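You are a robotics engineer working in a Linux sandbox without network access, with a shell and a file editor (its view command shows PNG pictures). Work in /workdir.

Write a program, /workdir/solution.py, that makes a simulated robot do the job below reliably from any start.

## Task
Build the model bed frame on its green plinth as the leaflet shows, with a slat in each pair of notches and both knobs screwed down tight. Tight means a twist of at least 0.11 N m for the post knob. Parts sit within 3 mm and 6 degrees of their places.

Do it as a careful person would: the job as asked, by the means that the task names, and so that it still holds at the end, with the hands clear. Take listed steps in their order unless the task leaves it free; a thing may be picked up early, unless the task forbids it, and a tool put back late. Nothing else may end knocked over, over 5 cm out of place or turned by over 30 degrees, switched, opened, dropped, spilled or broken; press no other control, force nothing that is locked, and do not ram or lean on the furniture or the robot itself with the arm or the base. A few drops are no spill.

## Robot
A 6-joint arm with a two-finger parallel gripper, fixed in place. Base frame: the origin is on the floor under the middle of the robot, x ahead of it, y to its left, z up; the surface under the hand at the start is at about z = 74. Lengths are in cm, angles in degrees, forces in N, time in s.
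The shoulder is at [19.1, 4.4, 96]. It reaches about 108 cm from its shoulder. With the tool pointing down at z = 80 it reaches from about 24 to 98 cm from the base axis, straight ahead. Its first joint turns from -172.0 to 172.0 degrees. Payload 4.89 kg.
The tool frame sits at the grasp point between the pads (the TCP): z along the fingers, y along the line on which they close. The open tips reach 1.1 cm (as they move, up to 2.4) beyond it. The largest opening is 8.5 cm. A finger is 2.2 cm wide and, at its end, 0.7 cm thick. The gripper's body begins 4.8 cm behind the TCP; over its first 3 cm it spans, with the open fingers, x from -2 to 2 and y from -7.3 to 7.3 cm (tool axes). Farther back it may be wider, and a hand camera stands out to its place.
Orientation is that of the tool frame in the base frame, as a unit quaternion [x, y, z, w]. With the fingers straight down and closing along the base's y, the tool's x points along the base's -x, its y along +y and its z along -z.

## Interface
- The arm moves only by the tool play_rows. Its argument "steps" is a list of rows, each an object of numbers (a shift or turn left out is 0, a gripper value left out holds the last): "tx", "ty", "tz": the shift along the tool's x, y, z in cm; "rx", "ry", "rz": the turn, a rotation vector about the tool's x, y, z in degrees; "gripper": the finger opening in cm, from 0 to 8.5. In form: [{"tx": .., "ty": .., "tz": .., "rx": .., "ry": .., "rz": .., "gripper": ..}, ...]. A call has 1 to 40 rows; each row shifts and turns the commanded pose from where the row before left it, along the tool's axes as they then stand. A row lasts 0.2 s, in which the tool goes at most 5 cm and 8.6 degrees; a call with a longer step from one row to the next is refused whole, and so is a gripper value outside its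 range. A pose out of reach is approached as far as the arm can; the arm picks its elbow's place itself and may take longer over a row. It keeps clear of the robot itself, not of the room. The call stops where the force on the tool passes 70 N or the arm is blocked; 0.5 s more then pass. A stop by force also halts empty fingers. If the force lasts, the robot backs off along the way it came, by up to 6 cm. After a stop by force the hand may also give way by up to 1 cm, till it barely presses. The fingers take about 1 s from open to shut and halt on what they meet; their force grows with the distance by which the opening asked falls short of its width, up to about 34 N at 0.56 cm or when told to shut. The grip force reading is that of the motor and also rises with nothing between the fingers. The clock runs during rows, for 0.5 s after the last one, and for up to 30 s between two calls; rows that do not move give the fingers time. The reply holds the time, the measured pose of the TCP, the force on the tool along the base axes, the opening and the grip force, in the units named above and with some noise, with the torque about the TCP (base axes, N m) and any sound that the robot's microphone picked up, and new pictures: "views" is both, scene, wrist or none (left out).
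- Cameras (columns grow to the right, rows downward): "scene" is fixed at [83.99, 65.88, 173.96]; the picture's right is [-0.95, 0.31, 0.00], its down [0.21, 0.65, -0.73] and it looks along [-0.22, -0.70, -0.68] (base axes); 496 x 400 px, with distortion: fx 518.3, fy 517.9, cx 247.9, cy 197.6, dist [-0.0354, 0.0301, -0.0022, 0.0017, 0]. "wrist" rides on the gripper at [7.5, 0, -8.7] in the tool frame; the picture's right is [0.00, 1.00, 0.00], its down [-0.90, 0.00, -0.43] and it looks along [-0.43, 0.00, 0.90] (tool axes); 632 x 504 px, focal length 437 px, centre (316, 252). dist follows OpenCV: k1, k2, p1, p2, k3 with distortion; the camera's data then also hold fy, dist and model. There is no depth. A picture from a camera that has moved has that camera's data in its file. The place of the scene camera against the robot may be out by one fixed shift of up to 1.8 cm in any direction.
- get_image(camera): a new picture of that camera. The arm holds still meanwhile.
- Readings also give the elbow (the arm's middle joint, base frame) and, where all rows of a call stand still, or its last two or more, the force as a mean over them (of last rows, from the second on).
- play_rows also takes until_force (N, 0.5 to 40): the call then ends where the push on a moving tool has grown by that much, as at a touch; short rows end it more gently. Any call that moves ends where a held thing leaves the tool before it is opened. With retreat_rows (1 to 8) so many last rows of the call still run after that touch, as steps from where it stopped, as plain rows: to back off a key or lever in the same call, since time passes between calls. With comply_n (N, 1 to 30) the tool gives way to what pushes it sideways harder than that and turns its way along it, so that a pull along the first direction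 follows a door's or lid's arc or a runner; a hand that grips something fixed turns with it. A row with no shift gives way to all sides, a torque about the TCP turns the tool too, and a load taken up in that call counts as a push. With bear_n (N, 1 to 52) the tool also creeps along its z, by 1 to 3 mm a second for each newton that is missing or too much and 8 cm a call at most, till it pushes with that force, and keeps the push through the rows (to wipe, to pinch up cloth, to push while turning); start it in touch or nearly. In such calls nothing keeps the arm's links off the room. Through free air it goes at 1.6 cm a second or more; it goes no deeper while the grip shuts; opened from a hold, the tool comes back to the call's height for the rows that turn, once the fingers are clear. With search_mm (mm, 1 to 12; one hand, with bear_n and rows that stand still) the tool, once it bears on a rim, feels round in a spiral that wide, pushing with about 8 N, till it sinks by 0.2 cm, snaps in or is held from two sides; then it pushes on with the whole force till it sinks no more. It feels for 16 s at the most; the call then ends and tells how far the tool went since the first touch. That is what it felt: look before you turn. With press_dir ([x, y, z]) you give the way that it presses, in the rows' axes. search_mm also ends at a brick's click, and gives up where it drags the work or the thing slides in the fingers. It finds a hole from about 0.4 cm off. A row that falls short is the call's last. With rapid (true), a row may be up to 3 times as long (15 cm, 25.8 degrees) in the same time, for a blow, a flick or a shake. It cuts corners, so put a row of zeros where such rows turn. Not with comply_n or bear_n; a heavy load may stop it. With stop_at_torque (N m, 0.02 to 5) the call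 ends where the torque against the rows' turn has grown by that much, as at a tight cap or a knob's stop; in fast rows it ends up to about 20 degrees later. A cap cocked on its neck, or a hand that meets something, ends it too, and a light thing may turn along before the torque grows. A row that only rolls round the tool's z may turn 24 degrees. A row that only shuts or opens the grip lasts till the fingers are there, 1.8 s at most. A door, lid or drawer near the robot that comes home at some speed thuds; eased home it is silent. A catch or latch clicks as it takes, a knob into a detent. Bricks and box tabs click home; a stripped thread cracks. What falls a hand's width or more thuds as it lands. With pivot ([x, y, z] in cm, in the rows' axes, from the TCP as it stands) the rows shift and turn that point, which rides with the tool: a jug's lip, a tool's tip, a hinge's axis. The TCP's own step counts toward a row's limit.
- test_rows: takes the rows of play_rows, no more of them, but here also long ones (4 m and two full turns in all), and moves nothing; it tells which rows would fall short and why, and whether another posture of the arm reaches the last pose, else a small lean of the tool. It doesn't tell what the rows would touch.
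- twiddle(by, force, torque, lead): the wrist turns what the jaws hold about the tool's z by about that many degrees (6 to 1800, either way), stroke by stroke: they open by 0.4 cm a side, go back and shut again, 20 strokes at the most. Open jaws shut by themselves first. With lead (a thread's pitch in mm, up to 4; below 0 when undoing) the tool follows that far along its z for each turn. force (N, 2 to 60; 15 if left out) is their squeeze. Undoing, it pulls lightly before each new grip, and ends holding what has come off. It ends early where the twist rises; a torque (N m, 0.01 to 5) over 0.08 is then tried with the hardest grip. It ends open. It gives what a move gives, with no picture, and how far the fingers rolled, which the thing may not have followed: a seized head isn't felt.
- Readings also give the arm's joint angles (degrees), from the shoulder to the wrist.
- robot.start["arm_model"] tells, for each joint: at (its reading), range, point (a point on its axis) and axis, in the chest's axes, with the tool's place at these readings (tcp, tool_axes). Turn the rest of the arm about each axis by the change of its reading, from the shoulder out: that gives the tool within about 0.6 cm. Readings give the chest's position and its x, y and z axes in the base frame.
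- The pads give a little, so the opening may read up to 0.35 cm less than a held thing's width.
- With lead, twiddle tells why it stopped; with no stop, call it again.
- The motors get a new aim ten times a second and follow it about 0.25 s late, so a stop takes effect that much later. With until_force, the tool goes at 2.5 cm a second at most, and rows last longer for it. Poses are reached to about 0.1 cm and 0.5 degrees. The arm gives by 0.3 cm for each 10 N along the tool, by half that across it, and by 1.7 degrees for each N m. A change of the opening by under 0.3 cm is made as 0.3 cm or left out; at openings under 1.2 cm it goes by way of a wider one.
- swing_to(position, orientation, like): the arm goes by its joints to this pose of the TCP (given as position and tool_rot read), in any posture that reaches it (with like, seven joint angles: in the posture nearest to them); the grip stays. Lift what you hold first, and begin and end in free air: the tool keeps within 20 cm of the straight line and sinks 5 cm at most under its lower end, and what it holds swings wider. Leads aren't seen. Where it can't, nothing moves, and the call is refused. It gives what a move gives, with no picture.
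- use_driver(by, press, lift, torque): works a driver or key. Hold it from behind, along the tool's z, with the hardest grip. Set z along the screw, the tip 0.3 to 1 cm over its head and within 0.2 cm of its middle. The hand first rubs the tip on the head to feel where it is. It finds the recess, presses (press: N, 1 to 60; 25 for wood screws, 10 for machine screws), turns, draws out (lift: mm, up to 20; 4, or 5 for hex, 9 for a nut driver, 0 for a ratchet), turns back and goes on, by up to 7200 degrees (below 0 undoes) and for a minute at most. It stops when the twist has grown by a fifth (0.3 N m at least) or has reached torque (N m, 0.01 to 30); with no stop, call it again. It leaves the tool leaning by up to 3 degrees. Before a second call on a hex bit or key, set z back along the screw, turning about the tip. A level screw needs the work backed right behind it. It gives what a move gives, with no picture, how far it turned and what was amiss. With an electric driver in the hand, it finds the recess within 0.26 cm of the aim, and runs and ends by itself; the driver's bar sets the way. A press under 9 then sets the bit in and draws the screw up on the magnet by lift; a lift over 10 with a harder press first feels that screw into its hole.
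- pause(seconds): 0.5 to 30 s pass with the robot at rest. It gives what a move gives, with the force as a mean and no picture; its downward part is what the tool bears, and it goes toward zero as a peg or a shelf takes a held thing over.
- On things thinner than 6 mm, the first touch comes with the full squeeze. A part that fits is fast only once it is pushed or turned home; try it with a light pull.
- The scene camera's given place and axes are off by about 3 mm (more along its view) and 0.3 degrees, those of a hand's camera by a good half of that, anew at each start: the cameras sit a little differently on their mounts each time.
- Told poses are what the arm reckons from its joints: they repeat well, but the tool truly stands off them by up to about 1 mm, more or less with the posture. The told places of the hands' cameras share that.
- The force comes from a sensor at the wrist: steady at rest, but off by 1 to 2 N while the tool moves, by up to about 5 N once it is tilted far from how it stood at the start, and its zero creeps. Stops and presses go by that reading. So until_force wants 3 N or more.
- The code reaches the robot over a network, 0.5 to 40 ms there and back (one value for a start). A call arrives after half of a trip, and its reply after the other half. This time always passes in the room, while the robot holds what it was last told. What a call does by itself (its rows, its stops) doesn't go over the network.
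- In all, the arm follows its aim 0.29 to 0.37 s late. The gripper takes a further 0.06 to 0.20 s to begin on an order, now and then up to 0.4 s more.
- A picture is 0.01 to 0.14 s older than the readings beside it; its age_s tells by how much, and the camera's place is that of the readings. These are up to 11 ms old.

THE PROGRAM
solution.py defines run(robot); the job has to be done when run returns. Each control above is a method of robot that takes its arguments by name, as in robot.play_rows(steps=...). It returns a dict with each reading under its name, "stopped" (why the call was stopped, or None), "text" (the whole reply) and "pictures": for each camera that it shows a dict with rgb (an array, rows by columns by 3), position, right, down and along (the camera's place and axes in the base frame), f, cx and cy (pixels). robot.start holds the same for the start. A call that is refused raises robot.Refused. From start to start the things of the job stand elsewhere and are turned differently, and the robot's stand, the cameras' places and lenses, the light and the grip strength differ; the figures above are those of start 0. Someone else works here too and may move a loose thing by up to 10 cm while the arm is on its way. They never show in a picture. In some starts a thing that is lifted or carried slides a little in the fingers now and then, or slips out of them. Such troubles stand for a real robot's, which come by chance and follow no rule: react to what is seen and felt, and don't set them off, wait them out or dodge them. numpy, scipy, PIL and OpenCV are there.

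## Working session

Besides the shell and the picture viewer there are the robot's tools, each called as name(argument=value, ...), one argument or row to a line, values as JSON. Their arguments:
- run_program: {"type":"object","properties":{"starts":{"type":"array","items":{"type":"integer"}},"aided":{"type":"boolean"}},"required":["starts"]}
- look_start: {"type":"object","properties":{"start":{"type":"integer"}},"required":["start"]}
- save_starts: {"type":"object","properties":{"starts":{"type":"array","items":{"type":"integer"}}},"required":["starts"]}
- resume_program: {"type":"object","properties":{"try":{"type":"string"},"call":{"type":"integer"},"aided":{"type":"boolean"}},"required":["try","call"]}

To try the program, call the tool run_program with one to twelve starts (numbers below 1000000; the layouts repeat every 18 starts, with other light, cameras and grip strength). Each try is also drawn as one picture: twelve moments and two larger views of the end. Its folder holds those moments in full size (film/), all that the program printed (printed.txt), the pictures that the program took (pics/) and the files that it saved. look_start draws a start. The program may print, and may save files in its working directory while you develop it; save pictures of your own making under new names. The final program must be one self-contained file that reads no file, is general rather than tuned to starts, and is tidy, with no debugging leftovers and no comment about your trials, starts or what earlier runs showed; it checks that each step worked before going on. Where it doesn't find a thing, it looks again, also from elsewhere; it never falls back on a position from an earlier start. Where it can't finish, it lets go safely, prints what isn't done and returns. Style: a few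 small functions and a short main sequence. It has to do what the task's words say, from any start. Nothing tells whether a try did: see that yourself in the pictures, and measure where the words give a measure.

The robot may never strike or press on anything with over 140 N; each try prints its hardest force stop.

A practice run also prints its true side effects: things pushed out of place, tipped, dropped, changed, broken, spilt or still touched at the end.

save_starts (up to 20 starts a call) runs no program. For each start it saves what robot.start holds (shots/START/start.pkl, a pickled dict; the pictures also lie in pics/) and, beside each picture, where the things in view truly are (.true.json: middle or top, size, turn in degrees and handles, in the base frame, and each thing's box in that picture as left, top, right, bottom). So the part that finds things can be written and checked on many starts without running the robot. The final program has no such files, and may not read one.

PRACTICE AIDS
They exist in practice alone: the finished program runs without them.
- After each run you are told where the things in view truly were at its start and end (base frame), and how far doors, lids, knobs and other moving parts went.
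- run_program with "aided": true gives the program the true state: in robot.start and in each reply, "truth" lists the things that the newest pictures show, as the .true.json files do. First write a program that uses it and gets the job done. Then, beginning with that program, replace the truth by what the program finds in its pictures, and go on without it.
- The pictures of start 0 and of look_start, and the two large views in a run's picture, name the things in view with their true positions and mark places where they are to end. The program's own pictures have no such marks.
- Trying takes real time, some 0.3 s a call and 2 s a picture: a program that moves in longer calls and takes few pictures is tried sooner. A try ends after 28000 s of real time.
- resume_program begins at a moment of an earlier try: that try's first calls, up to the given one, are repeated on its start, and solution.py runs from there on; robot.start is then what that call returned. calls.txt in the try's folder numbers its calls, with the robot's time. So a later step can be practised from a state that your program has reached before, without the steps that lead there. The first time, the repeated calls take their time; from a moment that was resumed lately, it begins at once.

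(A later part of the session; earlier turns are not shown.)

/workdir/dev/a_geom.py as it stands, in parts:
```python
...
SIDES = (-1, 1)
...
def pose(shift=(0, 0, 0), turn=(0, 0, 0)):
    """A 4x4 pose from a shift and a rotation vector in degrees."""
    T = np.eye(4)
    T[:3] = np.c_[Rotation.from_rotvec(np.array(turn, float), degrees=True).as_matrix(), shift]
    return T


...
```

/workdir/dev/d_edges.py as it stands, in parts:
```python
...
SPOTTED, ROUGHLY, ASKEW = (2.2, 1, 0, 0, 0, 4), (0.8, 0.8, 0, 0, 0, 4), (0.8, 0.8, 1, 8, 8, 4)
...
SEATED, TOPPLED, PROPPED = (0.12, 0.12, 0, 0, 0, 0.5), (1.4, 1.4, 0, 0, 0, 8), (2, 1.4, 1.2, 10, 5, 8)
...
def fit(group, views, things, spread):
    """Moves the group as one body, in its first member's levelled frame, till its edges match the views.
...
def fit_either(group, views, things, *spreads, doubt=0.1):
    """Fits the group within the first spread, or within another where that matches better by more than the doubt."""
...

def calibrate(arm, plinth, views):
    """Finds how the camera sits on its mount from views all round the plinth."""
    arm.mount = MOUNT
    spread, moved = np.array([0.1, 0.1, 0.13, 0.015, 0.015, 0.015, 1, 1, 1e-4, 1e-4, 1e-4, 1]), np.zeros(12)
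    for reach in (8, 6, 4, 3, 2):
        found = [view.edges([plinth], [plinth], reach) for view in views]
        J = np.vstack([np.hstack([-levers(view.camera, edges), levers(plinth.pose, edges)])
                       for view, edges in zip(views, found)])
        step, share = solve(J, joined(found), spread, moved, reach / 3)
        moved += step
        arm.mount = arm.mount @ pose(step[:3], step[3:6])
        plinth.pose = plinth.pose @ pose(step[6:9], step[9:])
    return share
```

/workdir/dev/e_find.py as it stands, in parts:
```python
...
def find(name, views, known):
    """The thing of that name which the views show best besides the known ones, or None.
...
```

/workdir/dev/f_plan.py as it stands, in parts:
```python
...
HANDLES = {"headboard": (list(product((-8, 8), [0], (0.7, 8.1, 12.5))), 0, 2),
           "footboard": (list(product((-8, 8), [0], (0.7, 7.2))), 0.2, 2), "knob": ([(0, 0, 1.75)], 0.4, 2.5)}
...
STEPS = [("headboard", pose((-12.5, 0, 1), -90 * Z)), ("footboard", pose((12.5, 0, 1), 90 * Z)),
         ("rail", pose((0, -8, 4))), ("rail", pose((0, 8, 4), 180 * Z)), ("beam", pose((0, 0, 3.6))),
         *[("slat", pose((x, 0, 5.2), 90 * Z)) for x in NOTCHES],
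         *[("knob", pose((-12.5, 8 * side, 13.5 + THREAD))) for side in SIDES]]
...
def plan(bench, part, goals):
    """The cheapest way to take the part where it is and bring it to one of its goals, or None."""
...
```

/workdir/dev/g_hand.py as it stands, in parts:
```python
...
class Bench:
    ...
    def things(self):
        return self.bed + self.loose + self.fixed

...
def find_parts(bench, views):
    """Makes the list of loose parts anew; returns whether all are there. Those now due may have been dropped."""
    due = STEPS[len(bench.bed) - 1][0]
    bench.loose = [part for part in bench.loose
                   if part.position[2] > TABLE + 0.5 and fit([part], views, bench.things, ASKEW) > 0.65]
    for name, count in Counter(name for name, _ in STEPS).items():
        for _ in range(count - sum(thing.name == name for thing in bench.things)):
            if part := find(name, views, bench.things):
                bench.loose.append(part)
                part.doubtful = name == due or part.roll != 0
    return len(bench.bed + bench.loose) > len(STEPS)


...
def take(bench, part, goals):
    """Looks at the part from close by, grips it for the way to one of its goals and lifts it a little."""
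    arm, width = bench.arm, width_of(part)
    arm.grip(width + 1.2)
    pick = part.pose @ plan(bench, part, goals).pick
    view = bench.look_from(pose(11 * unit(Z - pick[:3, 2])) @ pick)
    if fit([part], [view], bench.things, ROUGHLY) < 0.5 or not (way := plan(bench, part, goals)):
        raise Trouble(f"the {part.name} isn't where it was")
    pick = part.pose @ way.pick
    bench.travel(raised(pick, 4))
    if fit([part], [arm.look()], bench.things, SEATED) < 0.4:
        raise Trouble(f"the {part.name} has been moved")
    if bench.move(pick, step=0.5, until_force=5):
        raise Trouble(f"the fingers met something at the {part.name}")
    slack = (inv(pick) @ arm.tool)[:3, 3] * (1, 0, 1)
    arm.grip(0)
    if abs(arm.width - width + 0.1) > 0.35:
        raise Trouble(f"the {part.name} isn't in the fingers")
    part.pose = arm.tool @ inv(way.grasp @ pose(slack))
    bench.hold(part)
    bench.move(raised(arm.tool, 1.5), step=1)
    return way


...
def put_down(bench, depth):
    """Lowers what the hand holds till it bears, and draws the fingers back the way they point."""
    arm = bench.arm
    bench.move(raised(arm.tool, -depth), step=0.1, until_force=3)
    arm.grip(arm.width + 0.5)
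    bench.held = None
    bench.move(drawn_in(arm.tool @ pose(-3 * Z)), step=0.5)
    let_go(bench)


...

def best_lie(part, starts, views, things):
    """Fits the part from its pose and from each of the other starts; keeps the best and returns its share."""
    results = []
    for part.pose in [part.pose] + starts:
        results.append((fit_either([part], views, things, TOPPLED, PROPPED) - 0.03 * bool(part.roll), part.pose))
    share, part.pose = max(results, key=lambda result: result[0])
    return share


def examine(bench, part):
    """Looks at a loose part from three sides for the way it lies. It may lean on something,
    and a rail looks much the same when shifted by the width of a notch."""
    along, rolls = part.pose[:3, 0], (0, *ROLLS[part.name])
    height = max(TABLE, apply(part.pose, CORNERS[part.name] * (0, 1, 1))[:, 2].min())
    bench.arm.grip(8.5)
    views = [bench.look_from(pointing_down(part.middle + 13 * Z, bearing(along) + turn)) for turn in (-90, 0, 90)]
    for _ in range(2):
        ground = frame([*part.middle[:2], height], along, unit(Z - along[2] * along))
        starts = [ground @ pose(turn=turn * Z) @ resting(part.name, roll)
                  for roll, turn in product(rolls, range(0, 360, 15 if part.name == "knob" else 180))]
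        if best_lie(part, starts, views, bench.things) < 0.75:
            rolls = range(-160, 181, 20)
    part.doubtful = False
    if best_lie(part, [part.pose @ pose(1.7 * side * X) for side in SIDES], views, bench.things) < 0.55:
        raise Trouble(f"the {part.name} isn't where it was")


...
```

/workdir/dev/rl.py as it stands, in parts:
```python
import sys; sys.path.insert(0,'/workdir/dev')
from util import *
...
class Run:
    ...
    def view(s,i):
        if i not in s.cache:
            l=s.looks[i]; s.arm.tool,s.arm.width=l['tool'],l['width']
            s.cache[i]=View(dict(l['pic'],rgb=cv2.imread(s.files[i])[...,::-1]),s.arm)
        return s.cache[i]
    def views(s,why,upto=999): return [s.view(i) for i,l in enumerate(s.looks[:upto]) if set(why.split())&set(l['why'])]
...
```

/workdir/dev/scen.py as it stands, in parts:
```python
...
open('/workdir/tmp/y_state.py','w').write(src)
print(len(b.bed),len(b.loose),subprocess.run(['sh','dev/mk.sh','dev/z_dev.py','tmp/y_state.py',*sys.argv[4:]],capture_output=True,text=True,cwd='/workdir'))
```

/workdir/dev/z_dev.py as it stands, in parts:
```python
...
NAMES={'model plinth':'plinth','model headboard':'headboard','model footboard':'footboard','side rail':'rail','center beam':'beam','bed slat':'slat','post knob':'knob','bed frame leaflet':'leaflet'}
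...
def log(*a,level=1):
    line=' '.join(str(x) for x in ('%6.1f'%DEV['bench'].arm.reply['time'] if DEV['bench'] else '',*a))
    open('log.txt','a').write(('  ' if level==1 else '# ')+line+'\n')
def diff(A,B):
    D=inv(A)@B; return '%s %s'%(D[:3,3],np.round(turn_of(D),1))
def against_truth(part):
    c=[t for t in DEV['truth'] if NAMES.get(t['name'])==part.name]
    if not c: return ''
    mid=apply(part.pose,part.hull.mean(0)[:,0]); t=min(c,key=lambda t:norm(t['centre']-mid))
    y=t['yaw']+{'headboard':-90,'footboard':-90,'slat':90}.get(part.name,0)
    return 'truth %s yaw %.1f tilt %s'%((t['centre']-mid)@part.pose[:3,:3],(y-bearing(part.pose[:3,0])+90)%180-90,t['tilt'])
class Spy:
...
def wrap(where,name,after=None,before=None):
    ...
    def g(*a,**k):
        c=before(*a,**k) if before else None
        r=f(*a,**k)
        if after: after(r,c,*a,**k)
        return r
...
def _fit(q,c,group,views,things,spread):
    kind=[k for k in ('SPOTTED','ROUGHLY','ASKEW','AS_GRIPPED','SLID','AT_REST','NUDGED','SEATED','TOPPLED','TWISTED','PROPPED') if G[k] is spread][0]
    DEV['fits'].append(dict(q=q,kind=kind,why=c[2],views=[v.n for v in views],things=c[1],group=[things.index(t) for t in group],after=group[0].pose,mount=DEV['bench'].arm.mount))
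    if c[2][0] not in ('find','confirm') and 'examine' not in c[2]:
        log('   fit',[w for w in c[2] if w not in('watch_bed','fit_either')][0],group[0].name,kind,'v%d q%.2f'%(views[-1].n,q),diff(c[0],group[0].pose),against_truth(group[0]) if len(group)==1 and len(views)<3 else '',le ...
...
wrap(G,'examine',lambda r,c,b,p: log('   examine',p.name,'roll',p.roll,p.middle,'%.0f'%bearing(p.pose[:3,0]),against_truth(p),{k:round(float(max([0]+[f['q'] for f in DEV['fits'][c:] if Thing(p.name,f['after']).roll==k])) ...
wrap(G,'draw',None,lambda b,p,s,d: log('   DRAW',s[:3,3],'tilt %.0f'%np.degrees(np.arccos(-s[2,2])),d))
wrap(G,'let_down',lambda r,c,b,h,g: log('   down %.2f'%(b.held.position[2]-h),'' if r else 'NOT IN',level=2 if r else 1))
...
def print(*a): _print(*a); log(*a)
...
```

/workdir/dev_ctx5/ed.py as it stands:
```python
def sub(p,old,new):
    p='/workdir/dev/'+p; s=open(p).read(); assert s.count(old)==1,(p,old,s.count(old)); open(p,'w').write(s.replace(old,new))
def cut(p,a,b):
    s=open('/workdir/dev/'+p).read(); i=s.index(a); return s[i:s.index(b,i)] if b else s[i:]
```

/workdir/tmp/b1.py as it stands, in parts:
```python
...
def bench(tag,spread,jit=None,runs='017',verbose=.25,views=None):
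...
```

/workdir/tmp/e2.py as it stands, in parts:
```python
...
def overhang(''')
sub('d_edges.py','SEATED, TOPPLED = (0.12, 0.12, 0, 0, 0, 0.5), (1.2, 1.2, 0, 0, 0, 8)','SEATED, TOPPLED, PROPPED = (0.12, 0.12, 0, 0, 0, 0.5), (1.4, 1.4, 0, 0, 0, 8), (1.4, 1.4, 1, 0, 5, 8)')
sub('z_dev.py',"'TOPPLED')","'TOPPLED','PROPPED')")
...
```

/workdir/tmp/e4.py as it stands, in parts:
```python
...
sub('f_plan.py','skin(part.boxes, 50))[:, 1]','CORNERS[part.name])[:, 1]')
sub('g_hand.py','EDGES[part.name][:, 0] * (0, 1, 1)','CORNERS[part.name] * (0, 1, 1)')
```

View /workdir/tmp/m.png

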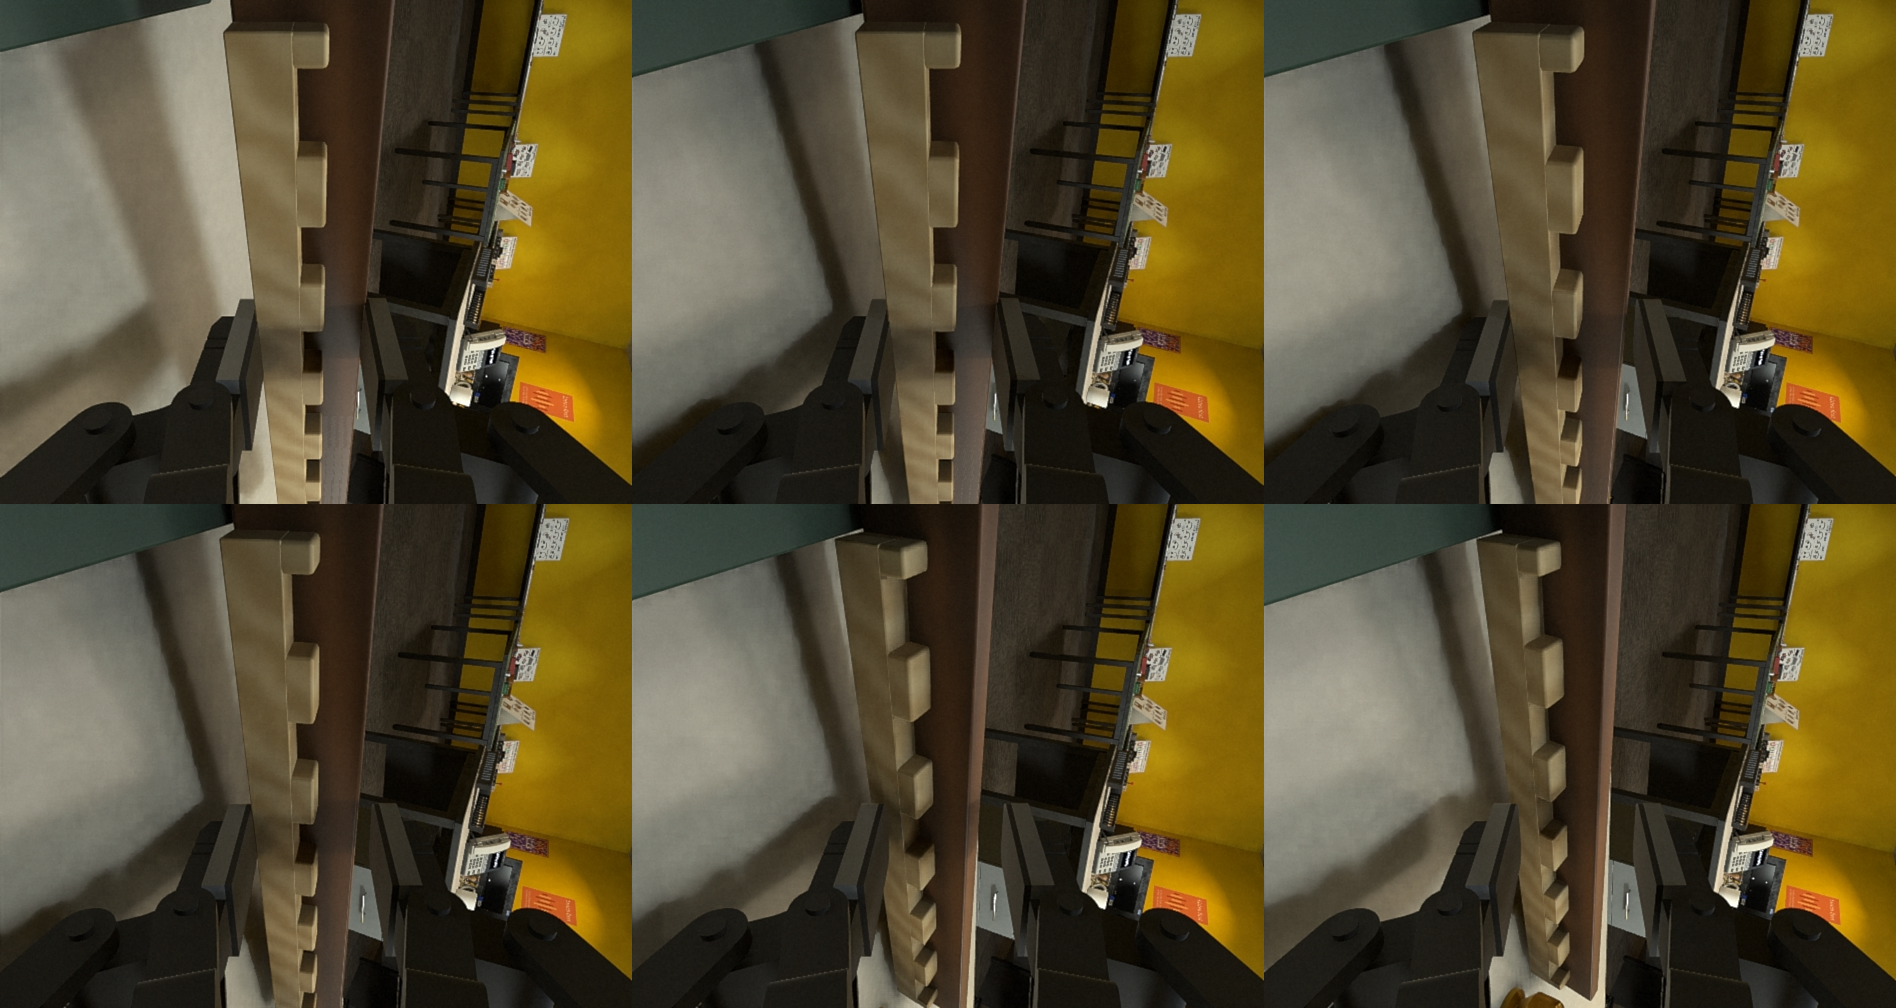

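```bash
cd /workdir; cat > tmp/e.py <<'E'
import sys; sys.path.insert(0,'/workdir/dev')
from ed import *
sub('g_hand.py','arm.tool @ pose(-3 * Z)','arm.tool @ pose(-4 * Z)')
sub('g_hand.py',cut('g_hand.py','def best_lie','def examine'),'')
sub('d_edges.py','def calibrate(','''def best_lie(part, starts, views, things, *spreads):
    """Fits the part from its pose and from each of the other starts; keeps the best and returns its share."""
    results = []
    for part.pose in [part.pose] + starts:
        share = fit_either([part], views, things, *spreads)
        results.append((share - 0.03 * bool(part.roll) - 0.04 * bool(results), share, part.pose))
    _, share, part.pose = max(results, key=lambda result: result[0])
    return share


def lengthwise(part):
    """A bar looks much the same when shifted along its length: the poses that it may be taken for."""
    return [part.pose @ pose(1.7 * k * X) for k in range(-4, 5) if k and part.name not in HANDLES]


def calibrate(''')
sub('g_hand.py','''    """Looks at a loose part from three sides for the way it lies. It may lean on something,
    and a rail looks much the same when shifted by the width of a notch."""
''','''    """Looks at a loose part from three sides for the way it lies; it may lean on something."""
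''')
sub('g_hand.py','best_lie(part, starts, views, bench.things) <','best_lie(part, starts, views, bench.things, TOPPLED, PROPPED) <')
sub('g_hand.py','best_lie(part, [part.pose @ pose(1.7 * side * X) for side in SIDES], views, bench.things)','best_lie(part, lengthwise(part), views, bench.things, ASKEW)')
sub('g_hand.py','''    if fit([part], [view], bench.things, ROUGHLY) < 0.5 or not (way := plan(bench, part, goals)):
        raise''','''    share = best_lie(part, lengthwise(part), [view], bench.things, ROUGHLY)
    if share < 0.5 or not (way := plan(bench, part, goals)):
        raise''')
sub('g_hand.py','''    for name, count in Counter(name for name, _ in STEPS).items():
        for _ in range(count - sum(thing.name == name for thing in bench.things)):
            if part := find(name, views, bench.things):
                bench.loose.append(part)
                part.doubtful = name == due or part.roll != 0
''','''    for name, count in Counter(name for name, _ in STEPS).items():
        for _ in range(count - sum(thing.name == name for thing in bench.things)):
            if part := find(name, views, bench.things):
                bench.loose.append(part)
    for part in bench.loose:
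        part.doubtful = part.name == due or part.roll != 0
''')
sub('z_dev.py',"if c[2][0] not in ('find','confirm') and 'examine' not in c[2]:","if c[2][0] not in ('find','confirm') and 'best_lie' not in c[2]:")
sub('z_dev.py',"wrap(G,'draw',","wrap(G,'best_lie',lambda r,c,p,st,views,*a: len(views)==1 and log('   fit take',p.name,'ROUGHLY v%d q%.2f'%(views[0].n,r),diff(c,p.pose),against_truth(p),level=1 if norm((c-p.pose)[:3,3])>1 else 2),lambda p,*a: p.pose)\nwrap(G,'draw',")
E
./py tmp/e.py; cat > tmp/a.py <<'E'
import sys; sys.path.insert(0,'/workdir/dev')
from rl import *
import collections
rng=np.random.default_rng(1); C=collections.Counter()
for d in sorted(glob.glob('/workdir/runs/04[38]_*'))[int(sys.argv[1])::2]:
    r=Run(d.split('/')[-1])
    for k,f in enumerate(r.fits):
        if f['kind']=='ROUGHLY' and f['why'][0]=='take':
            th=r.things(k); p=th[f['group'][0]]; V=[r.view(f['views'][0])]
            if p.name in HANDLES: continue
            p0=p.pose; q=best_lie(p,lengthwise(p),V,th,ROUGHLY); e=(inv(f['after'])@p.pose)[0,3]
            C[p.name,'n']+=1
            if abs(e)>.3: print('SWITCH',d[-8:],p.name,'%.2f q %.2f -> %.2f'%(e,f['q'],q))
            s=rng.uniform(2,7.5)*rng.choice([-1,1]); p.pose=p0@pose(s*X); q=best_lie(p,lengthwise(p),V,th,ROUGHLY); e=(inv(f['after'])@p.pose)[0,3]
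            if abs(e)>.3: print('missed',d[-8:],p.name,'shift %.1f err %.2f q %.2f -> %.2f'%(s,e,f['q'],q))
print(C)
E
(./py tmp/a.py 0 > tmp/o1 2>&1 &  ./py tmp/a.py 1 > tmp/o2 2>&1; wait); cat tmp/o1 tmp/o2
```

```text
missed start104 rail shift 3.1 err 3.40 q 0.99 -> 0.96
missed start104 beam shift -3.5 err -3.51 q 0.77 -> 0.75
missed start106 rail shift -6.3 err -1.65 q 0.99 -> 0.93
missed _start96 rail shift 2.8 err 3.40 q 0.99 -> 0.97
SWITCH start100 rail -5.12 q 0.67 -> 0.97
missed start100 rail shift -6.5 err -5.12 q 0.67 -> 0.97
Counter({('slat', 'n'): 31, ('rail', 'n'): 17, ('beam', 'n'): 5})
missed start101 rail shift 2.8 err 3.40 q 0.99 -> 0.96
missed start101 beam shift -7.2 err -7.28 q 0.75 -> 0.72
missed start103 rail shift 3.7 err 3.40 q 0.97 -> 0.94
missed start105 rail shift 3.5 err 3.40 q 1.00 -> 0.97
missed start105 beam shift -4.8 err -4.90 q 0.88 -> 0.83
SWITCH start107 rail -6.79 q 0.83 -> 0.90
missed start107 slat shift 5.8 err -0.45 q 0.87 -> 0.90
missed _start97 rail shift -3.1 err -3.40 q 0.93 -> 0.92
Counter({('slat', 'n'): 36, ('rail', 'n'): 12, ('beam', 'n'): 6})
```

```bash
cd /workdir; cat > tmp/e.py <<'E'
import sys; sys.path.insert(0,'/workdir/dev')
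from ed import *
sub('d_edges.py',cut('d_edges.py','def best_lie','def calibrate'),'''def best_lie(part, starts, views, things):
    """Fits the part from its pose and from each of the other starts; keeps the best and returns its share."""
    results = []
    for part.pose in [part.pose] + starts:
        results.append((fit_either([part], views, things, TOPPLED, PROPPED) - 0.03 * bool(part.roll), part.pose))
    share, part.pose = max(results, key=lambda result: result[0])
    return share


''')
sub('g_hand.py','''    """Looks at a loose part from three sides for the way it lies; it may lean on something."""
''','''    """Looks at a loose part from three sides for the way it lies. It may lean on something,
    and a bar looks much the same when shifted along its length."""
''')
sub('g_hand.py','best_lie(part, starts, views, bench.things, TOPPLED, PROPPED) <','best_lie(part, starts, views, bench.things) <')
sub('g_hand.py','best_lie(part, lengthwise(part), views, bench.things, ASKEW)','best_lie(part, [part.pose @ pose(1.7 * k * X) for k in range(-4, 5)], views, bench.things)')
sub('g_hand.py','''    share = best_lie(part, lengthwise(part), [view], bench.things, ROUGHLY)
    if share < 0.5 or not (way := plan(bench, part, goals)):
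        raise''','''    if fit([part], [view], bench.things, ROUGHLY) < 0.5 or not (way := plan(bench, part, goals)):
        raise''')
sub('z_dev.py',cut('z_dev.py',"wrap(G,'best_lie'","wrap(G,'draw',"),'')
E
./py tmp/e.py; cat > tmp/a.py <<'E'
import sys; sys.path.insert(0,'/workdir/dev')
from rl import *
import time
for name in sys.argv[1:]:
    r=Run(name); seen=set()
    for k,f in enumerate(r.fits):
        if 'examine' in f['why'] and f['views'][0] not in seen:
            seen.add(f['views'][0]); ks=[j for j,g in enumerate(r.fits) if g['views']==f['views']]
            q0=max(r.fits[j]['q'] for j in ks)
            th=r.things(k); p=th[f['group'][0]]
            class B: pass
            b=B(); b.things=th; b.arm=B(); b.arm.grip=lambda w:0; it=iter(f['views']); b.look_from=lambda T:r.view(next(it))
            t0=time.time()
            try: examine(b,p)
            except Trouble: print('trouble')
            q=fit([p],[r.view(v) for v in f['views']],th,(0,)*6)
            u=min((u for v in f['views'] for u in r.looks[v]['truth'] if NAMES.get(u['name'])==p.name),key=lambda u:norm(u['centre']-p.middle))
            print(name,p.name,'q %.2f -> %.2f'%(q0,q),(u['centre']-p.middle)@p.pose[:3,:3],'tilt',u['tilt'],'%.0f'%np.degrees(np.arccos(p.pose[2,2])),'%.0f s'%(time.time()-t0))
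E
(./py tmp/a.py 047_start100 048_start100 043_start98 > tmp/o1 2>&1 &  ./py tmp/a.py 043_start104 043_start106 043_start103 > tmp/o2 2>&1; wait); cat tmp/o1 tmp/o2; sh dev/mk.sh dev/z_dev.py
```

```text
047_start100 rail q 0.64 -> 0.98 [-0.029  0.058  0.022] tilt 26 26 75 s
047_start100 rail q 0.78 -> 0.97 [ 0.006 -0.021  0.068] tilt 8 8 39 s
048_start100 rail q 0.99 -> 0.99 [-0.054 -0.03  -0.043] tilt 90 91 28 s
048_start100 rail q 0.99 -> 0.99 [ 0.057 -0.009 -0.042] tilt 90 90 59 s
trouble
048_start100 rail q 0.18 -> 0.21 [-3.52   0.601 -1.079] tilt 81 40 65 s
043_start98 headboard q 0.84 -> 0.84 [ 0.025 -0.001  0.   ] tilt 0 0 58 s
043_start98 rail q 0.96 -> 0.96 [0.035 0.049 0.   ] tilt 0 0 35 s
043_start98 rail q 0.93 -> 0.92 [-0.104 -0.045  0.   ] tilt 0 0 30 s
043_start98 slat q 0.99 -> 0.99 [ 0.     0.107 -0.003] tilt 0 1 11 s
043_start104 headboard q 0.90 -> 0.91 [-0.028  0.022 -0.065] tilt 0 0 75 s
043_start104 knob q 0.92 -> 0.91 [-0.022 -0.011 -0.05 ] tilt 0 0 77 s
043_start106 headboard q 0.86 -> 0.86 [-0.014  0.087  0.025] tilt 0 0 47 s
043_start106 slat q 0.94 -> 0.94 [-0.003  0.052  0.035] tilt 0 2 16 s
043_start106 slat q 0.94 -> 0.90 [0.056 0.04  0.08 ] tilt 0 4 17 s
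043_start103 headboard q 0.77 -> 0.77 [-0.027  0.032 -0.034] tilt 0 0 68 s
1259 solution.py
```

```bash
cd /workdir; cat > tmp/e.py <<'E'
import sys; sys.path.insert(0,'/workdir/dev')
from ed import *
sub('d_edges.py','''        results.append((fit_either([part], views, things, TOPPLED, PROPPED) - 0.03 * bool(part.roll), part.pose))
''','''        share = fit_either([part], views, things, TOPPLED, PROPPED)
        results.append((share - 0.03 * bool(part.roll) - 0.03 * bool(results), part.pose))
''')
sub('d_edges.py','keeps the best and returns its share."""','''keeps the best and returns its share.
    Where it is a near thing, the upright and the first pose are preferred."""''')
sub('g_hand.py','for k in range(-4, 5)], views, bench.things) < 0.55','for k in range(-4, 5) if k], views, bench.things) < 0.55')
E
./py tmp/e.py; (./py tmp/a.py 047_start100 048_start100 > tmp/o1 2>&1 &  ./py tmp/a.py 043_start106 043_start98 > tmp/o2 2>&1; wait); cat tmp/o1 tmp/o2; sh dev/mk.sh dev/z_dev.py
```

```text
047_start100 rail q 0.64 -> 0.98 [-0.029  0.058  0.022] tilt 26 26 54 s
047_start100 rail q 0.78 -> 0.97 [ 0.006 -0.021  0.068] tilt 8 8 29 s
048_start100 rail q 0.99 -> 0.99 [-0.055 -0.03  -0.043] tilt 90 91 32 s
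048_start100 rail q 0.99 -> 0.99 [ 0.057 -0.009 -0.042] tilt 90 90 67 s
trouble
048_start100 rail q 0.18 -> 0.23 [ 1.712 -0.388 -1.353] tilt 81 26 61 s
/workdir/tmp/a.py:18: RuntimeWarning: invalid value encountered in arccos
  print(name,p.name,'q %.2f -> %.2f'%(q0,q),(u['centre']-p.middle)@p.pose[:3,:3],'tilt',u['tilt'],'%.0f'%np.degrees(np.arccos(p.pose[2,2])),'%.0f s'%(time.time()-t0))
043_start106 headboard q 0.86 -> 0.83 [-0.021  0.092  0.   ] tilt 0 0 38 s
043_start106 slat q 0.94 -> 0.94 [-0.003  0.052  0.035] tilt 0 2 12 s
043_start106 slat q 0.94 -> 0.93 [0.055 0.04  0.083] tilt 0 1 13 s
043_start98 headboard q 0.84 -> 0.83 [ 0.025 -0.001  0.   ] tilt 0 nan 68 s
043_start98 rail q 0.96 -> 0.96 [0.035 0.049 0.   ] tilt 0 nan 33 s
043_start98 rail q 0.93 -> 0.92 [-0.104 -0.045  0.   ] tilt 0 nan 30 s
043_start98 slat q 0.99 -> 0.99 [ 0.002  0.107 -0.004] tilt 0 1 13 s
1261 solution.py
```

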